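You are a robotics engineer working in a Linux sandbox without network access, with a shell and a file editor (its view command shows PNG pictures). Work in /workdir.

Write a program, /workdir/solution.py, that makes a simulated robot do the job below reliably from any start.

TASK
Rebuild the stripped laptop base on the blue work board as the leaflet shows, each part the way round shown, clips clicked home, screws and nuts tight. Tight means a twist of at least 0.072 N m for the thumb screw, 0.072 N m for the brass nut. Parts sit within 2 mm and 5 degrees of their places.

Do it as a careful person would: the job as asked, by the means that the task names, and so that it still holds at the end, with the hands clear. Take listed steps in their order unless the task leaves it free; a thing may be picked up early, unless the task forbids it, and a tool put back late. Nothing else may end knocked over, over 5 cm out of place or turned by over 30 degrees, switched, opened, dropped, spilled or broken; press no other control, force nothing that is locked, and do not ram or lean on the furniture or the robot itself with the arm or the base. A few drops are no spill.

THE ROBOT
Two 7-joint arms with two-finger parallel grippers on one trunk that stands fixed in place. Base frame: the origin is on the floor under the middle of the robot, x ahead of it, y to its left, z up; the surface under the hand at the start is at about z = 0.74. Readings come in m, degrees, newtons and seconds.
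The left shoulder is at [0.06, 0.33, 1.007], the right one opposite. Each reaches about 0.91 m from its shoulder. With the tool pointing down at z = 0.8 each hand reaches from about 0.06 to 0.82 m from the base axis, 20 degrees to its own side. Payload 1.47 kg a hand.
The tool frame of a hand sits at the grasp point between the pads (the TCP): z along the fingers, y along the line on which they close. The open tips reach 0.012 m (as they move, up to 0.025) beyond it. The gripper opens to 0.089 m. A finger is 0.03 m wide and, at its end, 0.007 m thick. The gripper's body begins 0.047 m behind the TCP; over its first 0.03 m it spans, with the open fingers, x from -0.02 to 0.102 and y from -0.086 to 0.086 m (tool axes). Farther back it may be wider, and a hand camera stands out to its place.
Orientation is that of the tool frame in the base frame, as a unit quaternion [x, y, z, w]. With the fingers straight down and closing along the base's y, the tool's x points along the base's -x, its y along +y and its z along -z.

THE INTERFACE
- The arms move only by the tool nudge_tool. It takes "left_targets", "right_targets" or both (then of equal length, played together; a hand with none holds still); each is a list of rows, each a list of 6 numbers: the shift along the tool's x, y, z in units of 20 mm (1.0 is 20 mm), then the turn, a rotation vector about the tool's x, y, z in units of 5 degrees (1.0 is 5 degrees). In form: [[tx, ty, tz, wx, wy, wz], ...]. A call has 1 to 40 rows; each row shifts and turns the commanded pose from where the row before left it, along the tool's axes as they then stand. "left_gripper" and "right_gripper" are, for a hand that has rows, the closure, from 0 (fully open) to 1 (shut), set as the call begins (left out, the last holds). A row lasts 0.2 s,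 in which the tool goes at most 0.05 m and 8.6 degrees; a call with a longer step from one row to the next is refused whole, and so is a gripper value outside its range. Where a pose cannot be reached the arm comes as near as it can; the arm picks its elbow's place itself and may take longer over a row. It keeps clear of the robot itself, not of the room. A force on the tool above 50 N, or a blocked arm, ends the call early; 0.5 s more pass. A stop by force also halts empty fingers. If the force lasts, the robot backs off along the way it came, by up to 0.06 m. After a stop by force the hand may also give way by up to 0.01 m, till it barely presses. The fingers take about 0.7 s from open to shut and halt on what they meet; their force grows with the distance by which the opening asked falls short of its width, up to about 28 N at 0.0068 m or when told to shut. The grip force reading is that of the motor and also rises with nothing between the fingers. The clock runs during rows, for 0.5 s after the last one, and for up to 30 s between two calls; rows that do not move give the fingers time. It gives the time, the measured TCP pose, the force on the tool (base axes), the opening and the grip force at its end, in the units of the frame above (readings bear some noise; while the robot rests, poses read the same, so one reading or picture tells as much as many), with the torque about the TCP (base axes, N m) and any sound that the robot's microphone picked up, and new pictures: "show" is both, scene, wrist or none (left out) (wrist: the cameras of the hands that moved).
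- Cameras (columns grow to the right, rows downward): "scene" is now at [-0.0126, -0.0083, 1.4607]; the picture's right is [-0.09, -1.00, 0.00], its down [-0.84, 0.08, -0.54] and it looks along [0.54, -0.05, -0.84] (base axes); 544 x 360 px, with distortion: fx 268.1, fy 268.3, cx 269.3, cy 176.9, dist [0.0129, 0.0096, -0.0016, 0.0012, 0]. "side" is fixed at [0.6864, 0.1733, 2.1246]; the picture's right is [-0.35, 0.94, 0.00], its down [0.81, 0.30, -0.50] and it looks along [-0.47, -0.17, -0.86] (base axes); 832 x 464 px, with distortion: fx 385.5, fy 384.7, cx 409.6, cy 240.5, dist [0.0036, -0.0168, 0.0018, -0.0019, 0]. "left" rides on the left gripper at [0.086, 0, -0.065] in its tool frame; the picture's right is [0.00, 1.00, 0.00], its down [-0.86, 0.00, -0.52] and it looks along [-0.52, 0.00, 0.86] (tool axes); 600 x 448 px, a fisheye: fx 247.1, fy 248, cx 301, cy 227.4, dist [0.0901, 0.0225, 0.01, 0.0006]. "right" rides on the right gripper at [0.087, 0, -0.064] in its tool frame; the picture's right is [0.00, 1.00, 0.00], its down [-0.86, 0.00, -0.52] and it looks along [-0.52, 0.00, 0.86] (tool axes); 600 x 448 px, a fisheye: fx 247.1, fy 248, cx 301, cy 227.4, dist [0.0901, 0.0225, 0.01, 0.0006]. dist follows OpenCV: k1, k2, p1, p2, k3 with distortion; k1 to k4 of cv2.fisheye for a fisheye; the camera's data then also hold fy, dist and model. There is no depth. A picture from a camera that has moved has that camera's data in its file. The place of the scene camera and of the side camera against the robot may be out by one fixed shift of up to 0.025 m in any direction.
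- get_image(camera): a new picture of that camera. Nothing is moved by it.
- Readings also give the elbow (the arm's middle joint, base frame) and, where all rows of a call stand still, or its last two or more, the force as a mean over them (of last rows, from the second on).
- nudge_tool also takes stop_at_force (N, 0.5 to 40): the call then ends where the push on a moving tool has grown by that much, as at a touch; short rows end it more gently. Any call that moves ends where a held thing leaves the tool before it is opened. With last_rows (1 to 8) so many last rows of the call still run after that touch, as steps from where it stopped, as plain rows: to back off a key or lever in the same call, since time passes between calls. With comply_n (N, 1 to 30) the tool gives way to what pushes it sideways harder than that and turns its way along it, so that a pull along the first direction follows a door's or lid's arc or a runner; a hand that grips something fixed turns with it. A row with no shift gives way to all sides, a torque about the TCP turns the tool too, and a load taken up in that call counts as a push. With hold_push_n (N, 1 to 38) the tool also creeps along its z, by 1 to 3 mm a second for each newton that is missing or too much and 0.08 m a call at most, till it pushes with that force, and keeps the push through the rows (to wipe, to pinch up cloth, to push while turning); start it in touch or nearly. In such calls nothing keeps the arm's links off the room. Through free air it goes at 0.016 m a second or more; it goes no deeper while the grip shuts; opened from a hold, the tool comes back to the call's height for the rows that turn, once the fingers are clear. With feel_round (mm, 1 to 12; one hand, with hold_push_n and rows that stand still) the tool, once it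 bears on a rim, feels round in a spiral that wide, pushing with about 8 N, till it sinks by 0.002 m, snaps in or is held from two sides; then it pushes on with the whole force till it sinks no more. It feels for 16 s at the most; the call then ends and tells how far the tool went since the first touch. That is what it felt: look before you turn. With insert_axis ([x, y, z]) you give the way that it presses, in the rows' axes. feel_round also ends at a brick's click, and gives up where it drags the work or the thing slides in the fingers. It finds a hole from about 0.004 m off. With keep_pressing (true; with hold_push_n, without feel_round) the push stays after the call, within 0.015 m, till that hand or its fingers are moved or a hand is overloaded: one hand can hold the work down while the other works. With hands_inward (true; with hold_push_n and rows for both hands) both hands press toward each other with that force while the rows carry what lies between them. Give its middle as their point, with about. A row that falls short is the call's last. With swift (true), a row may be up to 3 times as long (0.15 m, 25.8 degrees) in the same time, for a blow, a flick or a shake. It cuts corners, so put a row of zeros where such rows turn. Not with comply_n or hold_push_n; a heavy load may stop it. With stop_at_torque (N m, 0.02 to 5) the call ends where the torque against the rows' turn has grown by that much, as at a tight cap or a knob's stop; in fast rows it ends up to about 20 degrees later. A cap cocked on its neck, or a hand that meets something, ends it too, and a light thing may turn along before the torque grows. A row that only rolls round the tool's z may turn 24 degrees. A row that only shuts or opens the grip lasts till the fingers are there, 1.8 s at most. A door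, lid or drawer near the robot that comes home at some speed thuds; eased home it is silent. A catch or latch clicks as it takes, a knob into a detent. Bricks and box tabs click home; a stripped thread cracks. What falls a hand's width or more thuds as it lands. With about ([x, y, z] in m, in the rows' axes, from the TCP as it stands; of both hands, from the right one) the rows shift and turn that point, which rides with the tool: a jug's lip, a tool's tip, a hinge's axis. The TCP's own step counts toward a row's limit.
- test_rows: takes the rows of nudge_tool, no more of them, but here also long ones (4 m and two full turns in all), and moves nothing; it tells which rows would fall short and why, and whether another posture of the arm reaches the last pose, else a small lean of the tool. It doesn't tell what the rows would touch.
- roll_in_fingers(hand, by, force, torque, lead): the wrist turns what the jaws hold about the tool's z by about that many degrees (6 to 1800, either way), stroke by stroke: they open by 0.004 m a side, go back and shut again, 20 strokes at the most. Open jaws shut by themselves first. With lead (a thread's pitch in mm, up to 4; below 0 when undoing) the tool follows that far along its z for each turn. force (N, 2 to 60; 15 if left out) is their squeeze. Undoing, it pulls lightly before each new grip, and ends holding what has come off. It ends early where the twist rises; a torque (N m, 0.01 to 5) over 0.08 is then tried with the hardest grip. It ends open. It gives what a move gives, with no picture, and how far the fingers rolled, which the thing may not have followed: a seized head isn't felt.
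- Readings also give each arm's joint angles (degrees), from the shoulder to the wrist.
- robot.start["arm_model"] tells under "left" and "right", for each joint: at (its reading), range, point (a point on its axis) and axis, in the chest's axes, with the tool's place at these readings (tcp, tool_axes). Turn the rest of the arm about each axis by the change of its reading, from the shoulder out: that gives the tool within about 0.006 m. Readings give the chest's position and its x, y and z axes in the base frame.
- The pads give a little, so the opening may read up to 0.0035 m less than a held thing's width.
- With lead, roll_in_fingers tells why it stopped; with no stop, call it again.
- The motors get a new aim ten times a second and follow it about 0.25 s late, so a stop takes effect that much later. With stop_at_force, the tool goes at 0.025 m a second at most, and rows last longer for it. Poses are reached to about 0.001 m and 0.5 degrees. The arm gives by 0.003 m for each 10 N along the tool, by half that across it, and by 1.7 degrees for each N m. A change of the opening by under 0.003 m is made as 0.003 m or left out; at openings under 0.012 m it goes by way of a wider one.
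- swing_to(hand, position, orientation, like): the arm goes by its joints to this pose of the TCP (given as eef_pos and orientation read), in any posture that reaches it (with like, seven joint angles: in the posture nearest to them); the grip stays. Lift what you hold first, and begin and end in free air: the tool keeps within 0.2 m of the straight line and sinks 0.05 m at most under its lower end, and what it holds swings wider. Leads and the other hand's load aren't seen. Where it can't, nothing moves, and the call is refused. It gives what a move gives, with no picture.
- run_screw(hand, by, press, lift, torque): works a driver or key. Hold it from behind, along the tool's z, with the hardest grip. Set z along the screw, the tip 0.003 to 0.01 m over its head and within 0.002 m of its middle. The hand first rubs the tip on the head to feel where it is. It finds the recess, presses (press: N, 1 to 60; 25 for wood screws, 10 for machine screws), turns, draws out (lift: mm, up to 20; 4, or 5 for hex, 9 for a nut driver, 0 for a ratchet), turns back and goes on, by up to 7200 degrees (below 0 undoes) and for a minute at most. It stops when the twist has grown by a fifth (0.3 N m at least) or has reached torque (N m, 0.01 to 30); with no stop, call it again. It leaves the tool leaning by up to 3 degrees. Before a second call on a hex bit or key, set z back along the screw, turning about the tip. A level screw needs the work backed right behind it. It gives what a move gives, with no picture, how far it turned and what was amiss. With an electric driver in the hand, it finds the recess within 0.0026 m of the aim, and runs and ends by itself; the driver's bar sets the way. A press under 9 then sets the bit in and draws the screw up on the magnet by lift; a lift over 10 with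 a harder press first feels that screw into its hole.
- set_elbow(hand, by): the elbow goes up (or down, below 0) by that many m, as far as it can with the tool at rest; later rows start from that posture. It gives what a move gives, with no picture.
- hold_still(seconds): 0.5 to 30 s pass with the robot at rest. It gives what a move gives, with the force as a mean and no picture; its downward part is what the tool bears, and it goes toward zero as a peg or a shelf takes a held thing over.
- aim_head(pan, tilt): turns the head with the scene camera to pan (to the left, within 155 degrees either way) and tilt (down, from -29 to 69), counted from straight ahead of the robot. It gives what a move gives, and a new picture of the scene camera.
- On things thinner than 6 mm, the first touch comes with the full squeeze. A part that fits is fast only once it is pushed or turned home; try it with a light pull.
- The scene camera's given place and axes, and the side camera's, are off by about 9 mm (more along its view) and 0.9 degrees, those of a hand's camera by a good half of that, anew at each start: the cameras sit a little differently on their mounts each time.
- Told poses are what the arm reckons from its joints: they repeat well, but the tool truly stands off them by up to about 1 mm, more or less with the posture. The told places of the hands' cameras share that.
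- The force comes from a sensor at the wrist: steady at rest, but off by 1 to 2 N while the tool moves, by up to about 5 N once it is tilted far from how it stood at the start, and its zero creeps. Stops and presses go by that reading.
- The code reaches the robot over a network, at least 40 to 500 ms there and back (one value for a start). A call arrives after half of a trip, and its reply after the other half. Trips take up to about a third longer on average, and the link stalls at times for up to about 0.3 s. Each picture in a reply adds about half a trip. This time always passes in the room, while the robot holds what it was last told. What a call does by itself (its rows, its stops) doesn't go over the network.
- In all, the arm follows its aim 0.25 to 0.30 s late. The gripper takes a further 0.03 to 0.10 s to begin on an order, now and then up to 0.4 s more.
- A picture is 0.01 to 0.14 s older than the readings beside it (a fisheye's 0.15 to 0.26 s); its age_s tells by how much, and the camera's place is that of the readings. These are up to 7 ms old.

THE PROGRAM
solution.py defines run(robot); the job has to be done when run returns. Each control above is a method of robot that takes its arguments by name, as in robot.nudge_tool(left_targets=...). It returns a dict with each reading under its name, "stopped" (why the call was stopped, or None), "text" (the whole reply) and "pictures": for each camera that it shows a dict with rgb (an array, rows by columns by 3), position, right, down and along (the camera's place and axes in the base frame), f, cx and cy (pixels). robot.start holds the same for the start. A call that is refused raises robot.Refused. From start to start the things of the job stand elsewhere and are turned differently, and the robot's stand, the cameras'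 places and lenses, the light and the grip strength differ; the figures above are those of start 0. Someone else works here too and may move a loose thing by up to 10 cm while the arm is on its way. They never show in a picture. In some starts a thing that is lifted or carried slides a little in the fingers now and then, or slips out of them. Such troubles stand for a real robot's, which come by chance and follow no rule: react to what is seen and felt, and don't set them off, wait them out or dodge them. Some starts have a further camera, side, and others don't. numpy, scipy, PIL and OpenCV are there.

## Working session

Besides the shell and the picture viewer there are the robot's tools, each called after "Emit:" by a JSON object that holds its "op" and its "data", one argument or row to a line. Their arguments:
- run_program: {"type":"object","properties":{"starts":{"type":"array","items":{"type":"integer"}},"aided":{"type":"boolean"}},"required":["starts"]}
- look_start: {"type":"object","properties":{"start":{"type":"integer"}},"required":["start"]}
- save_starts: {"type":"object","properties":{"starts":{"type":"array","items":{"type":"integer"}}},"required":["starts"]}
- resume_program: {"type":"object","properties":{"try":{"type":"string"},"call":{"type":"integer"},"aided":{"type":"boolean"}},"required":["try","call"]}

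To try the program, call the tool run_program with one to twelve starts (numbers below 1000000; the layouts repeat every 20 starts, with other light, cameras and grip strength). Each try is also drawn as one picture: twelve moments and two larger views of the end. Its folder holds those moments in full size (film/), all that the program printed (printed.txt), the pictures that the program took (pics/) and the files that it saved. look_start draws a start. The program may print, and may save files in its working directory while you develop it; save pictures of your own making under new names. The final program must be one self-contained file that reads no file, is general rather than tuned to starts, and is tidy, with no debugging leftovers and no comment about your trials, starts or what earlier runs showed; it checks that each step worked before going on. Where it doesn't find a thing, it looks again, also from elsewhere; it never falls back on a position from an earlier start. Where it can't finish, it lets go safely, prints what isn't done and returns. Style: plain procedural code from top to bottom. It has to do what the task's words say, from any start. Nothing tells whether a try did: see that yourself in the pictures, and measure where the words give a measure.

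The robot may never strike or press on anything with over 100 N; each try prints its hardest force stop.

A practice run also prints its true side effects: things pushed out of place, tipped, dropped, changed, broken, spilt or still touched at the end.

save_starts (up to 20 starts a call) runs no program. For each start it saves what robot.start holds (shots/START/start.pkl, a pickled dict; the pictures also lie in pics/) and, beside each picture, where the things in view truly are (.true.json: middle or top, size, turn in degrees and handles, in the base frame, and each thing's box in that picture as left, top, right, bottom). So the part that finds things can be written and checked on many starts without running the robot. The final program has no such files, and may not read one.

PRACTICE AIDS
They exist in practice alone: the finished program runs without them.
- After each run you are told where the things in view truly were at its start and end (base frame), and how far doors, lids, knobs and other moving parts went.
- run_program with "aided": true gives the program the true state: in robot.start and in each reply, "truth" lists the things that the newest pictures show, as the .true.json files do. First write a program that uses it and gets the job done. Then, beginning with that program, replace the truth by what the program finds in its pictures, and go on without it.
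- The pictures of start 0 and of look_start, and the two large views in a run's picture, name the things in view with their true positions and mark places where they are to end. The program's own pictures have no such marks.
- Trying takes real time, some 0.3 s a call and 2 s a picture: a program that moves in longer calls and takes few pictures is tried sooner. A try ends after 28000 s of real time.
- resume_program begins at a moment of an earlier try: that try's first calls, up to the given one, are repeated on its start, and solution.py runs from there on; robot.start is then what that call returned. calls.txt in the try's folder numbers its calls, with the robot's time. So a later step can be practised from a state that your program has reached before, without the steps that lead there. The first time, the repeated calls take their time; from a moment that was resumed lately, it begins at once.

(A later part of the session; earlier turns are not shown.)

View /workdir/runs/045_start358/film.png

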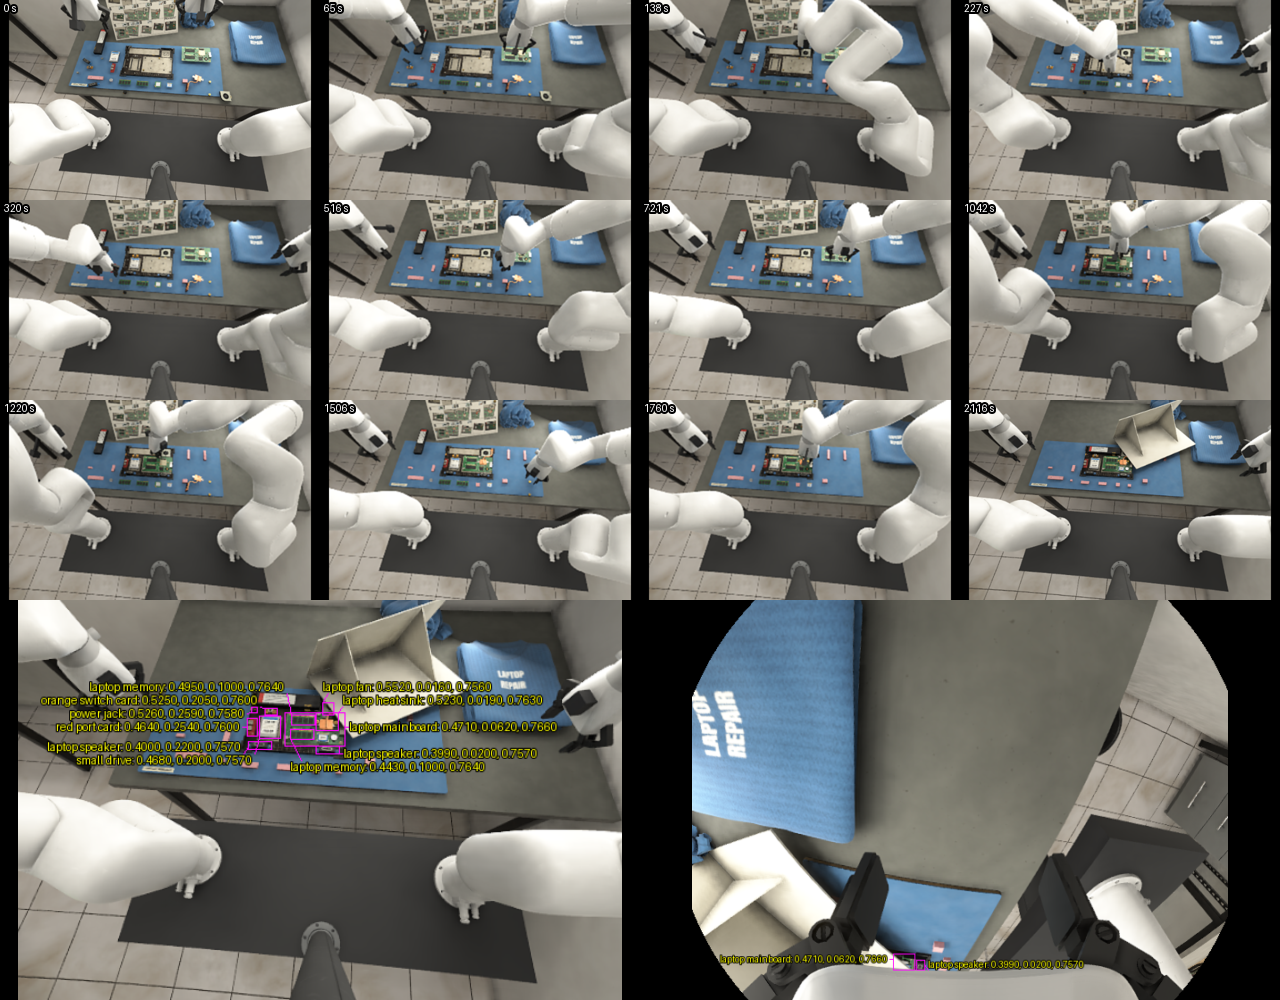

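View /tmp/e1.png

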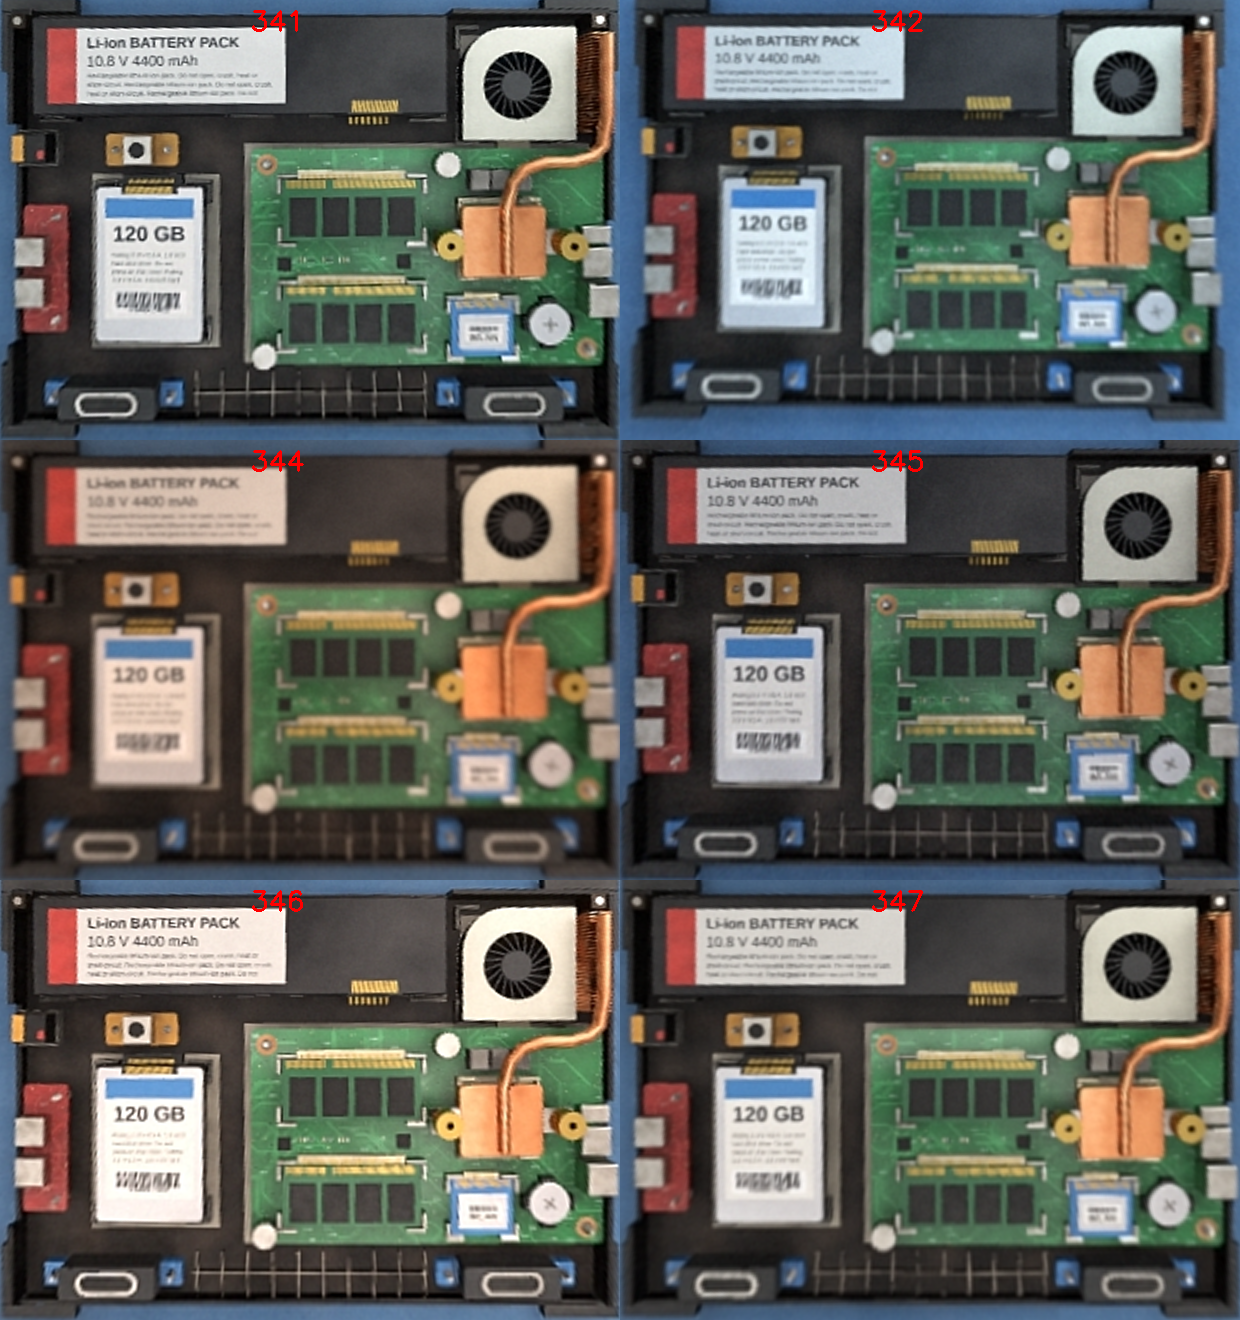

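View /tmp/e2.png

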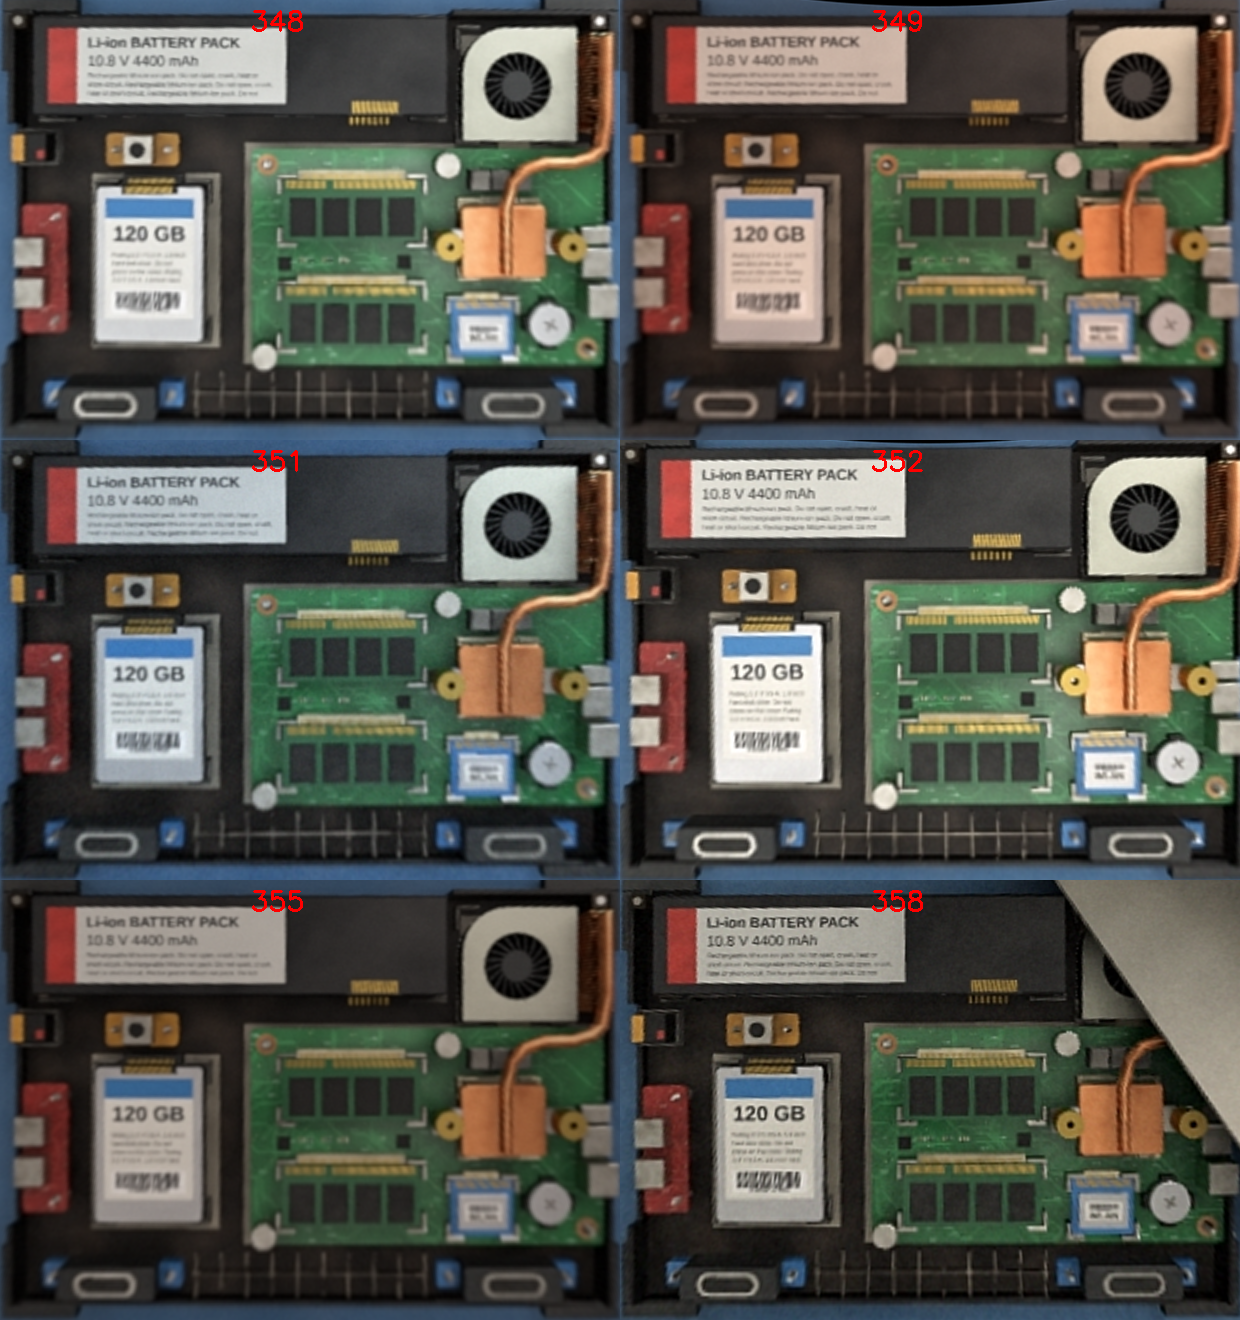

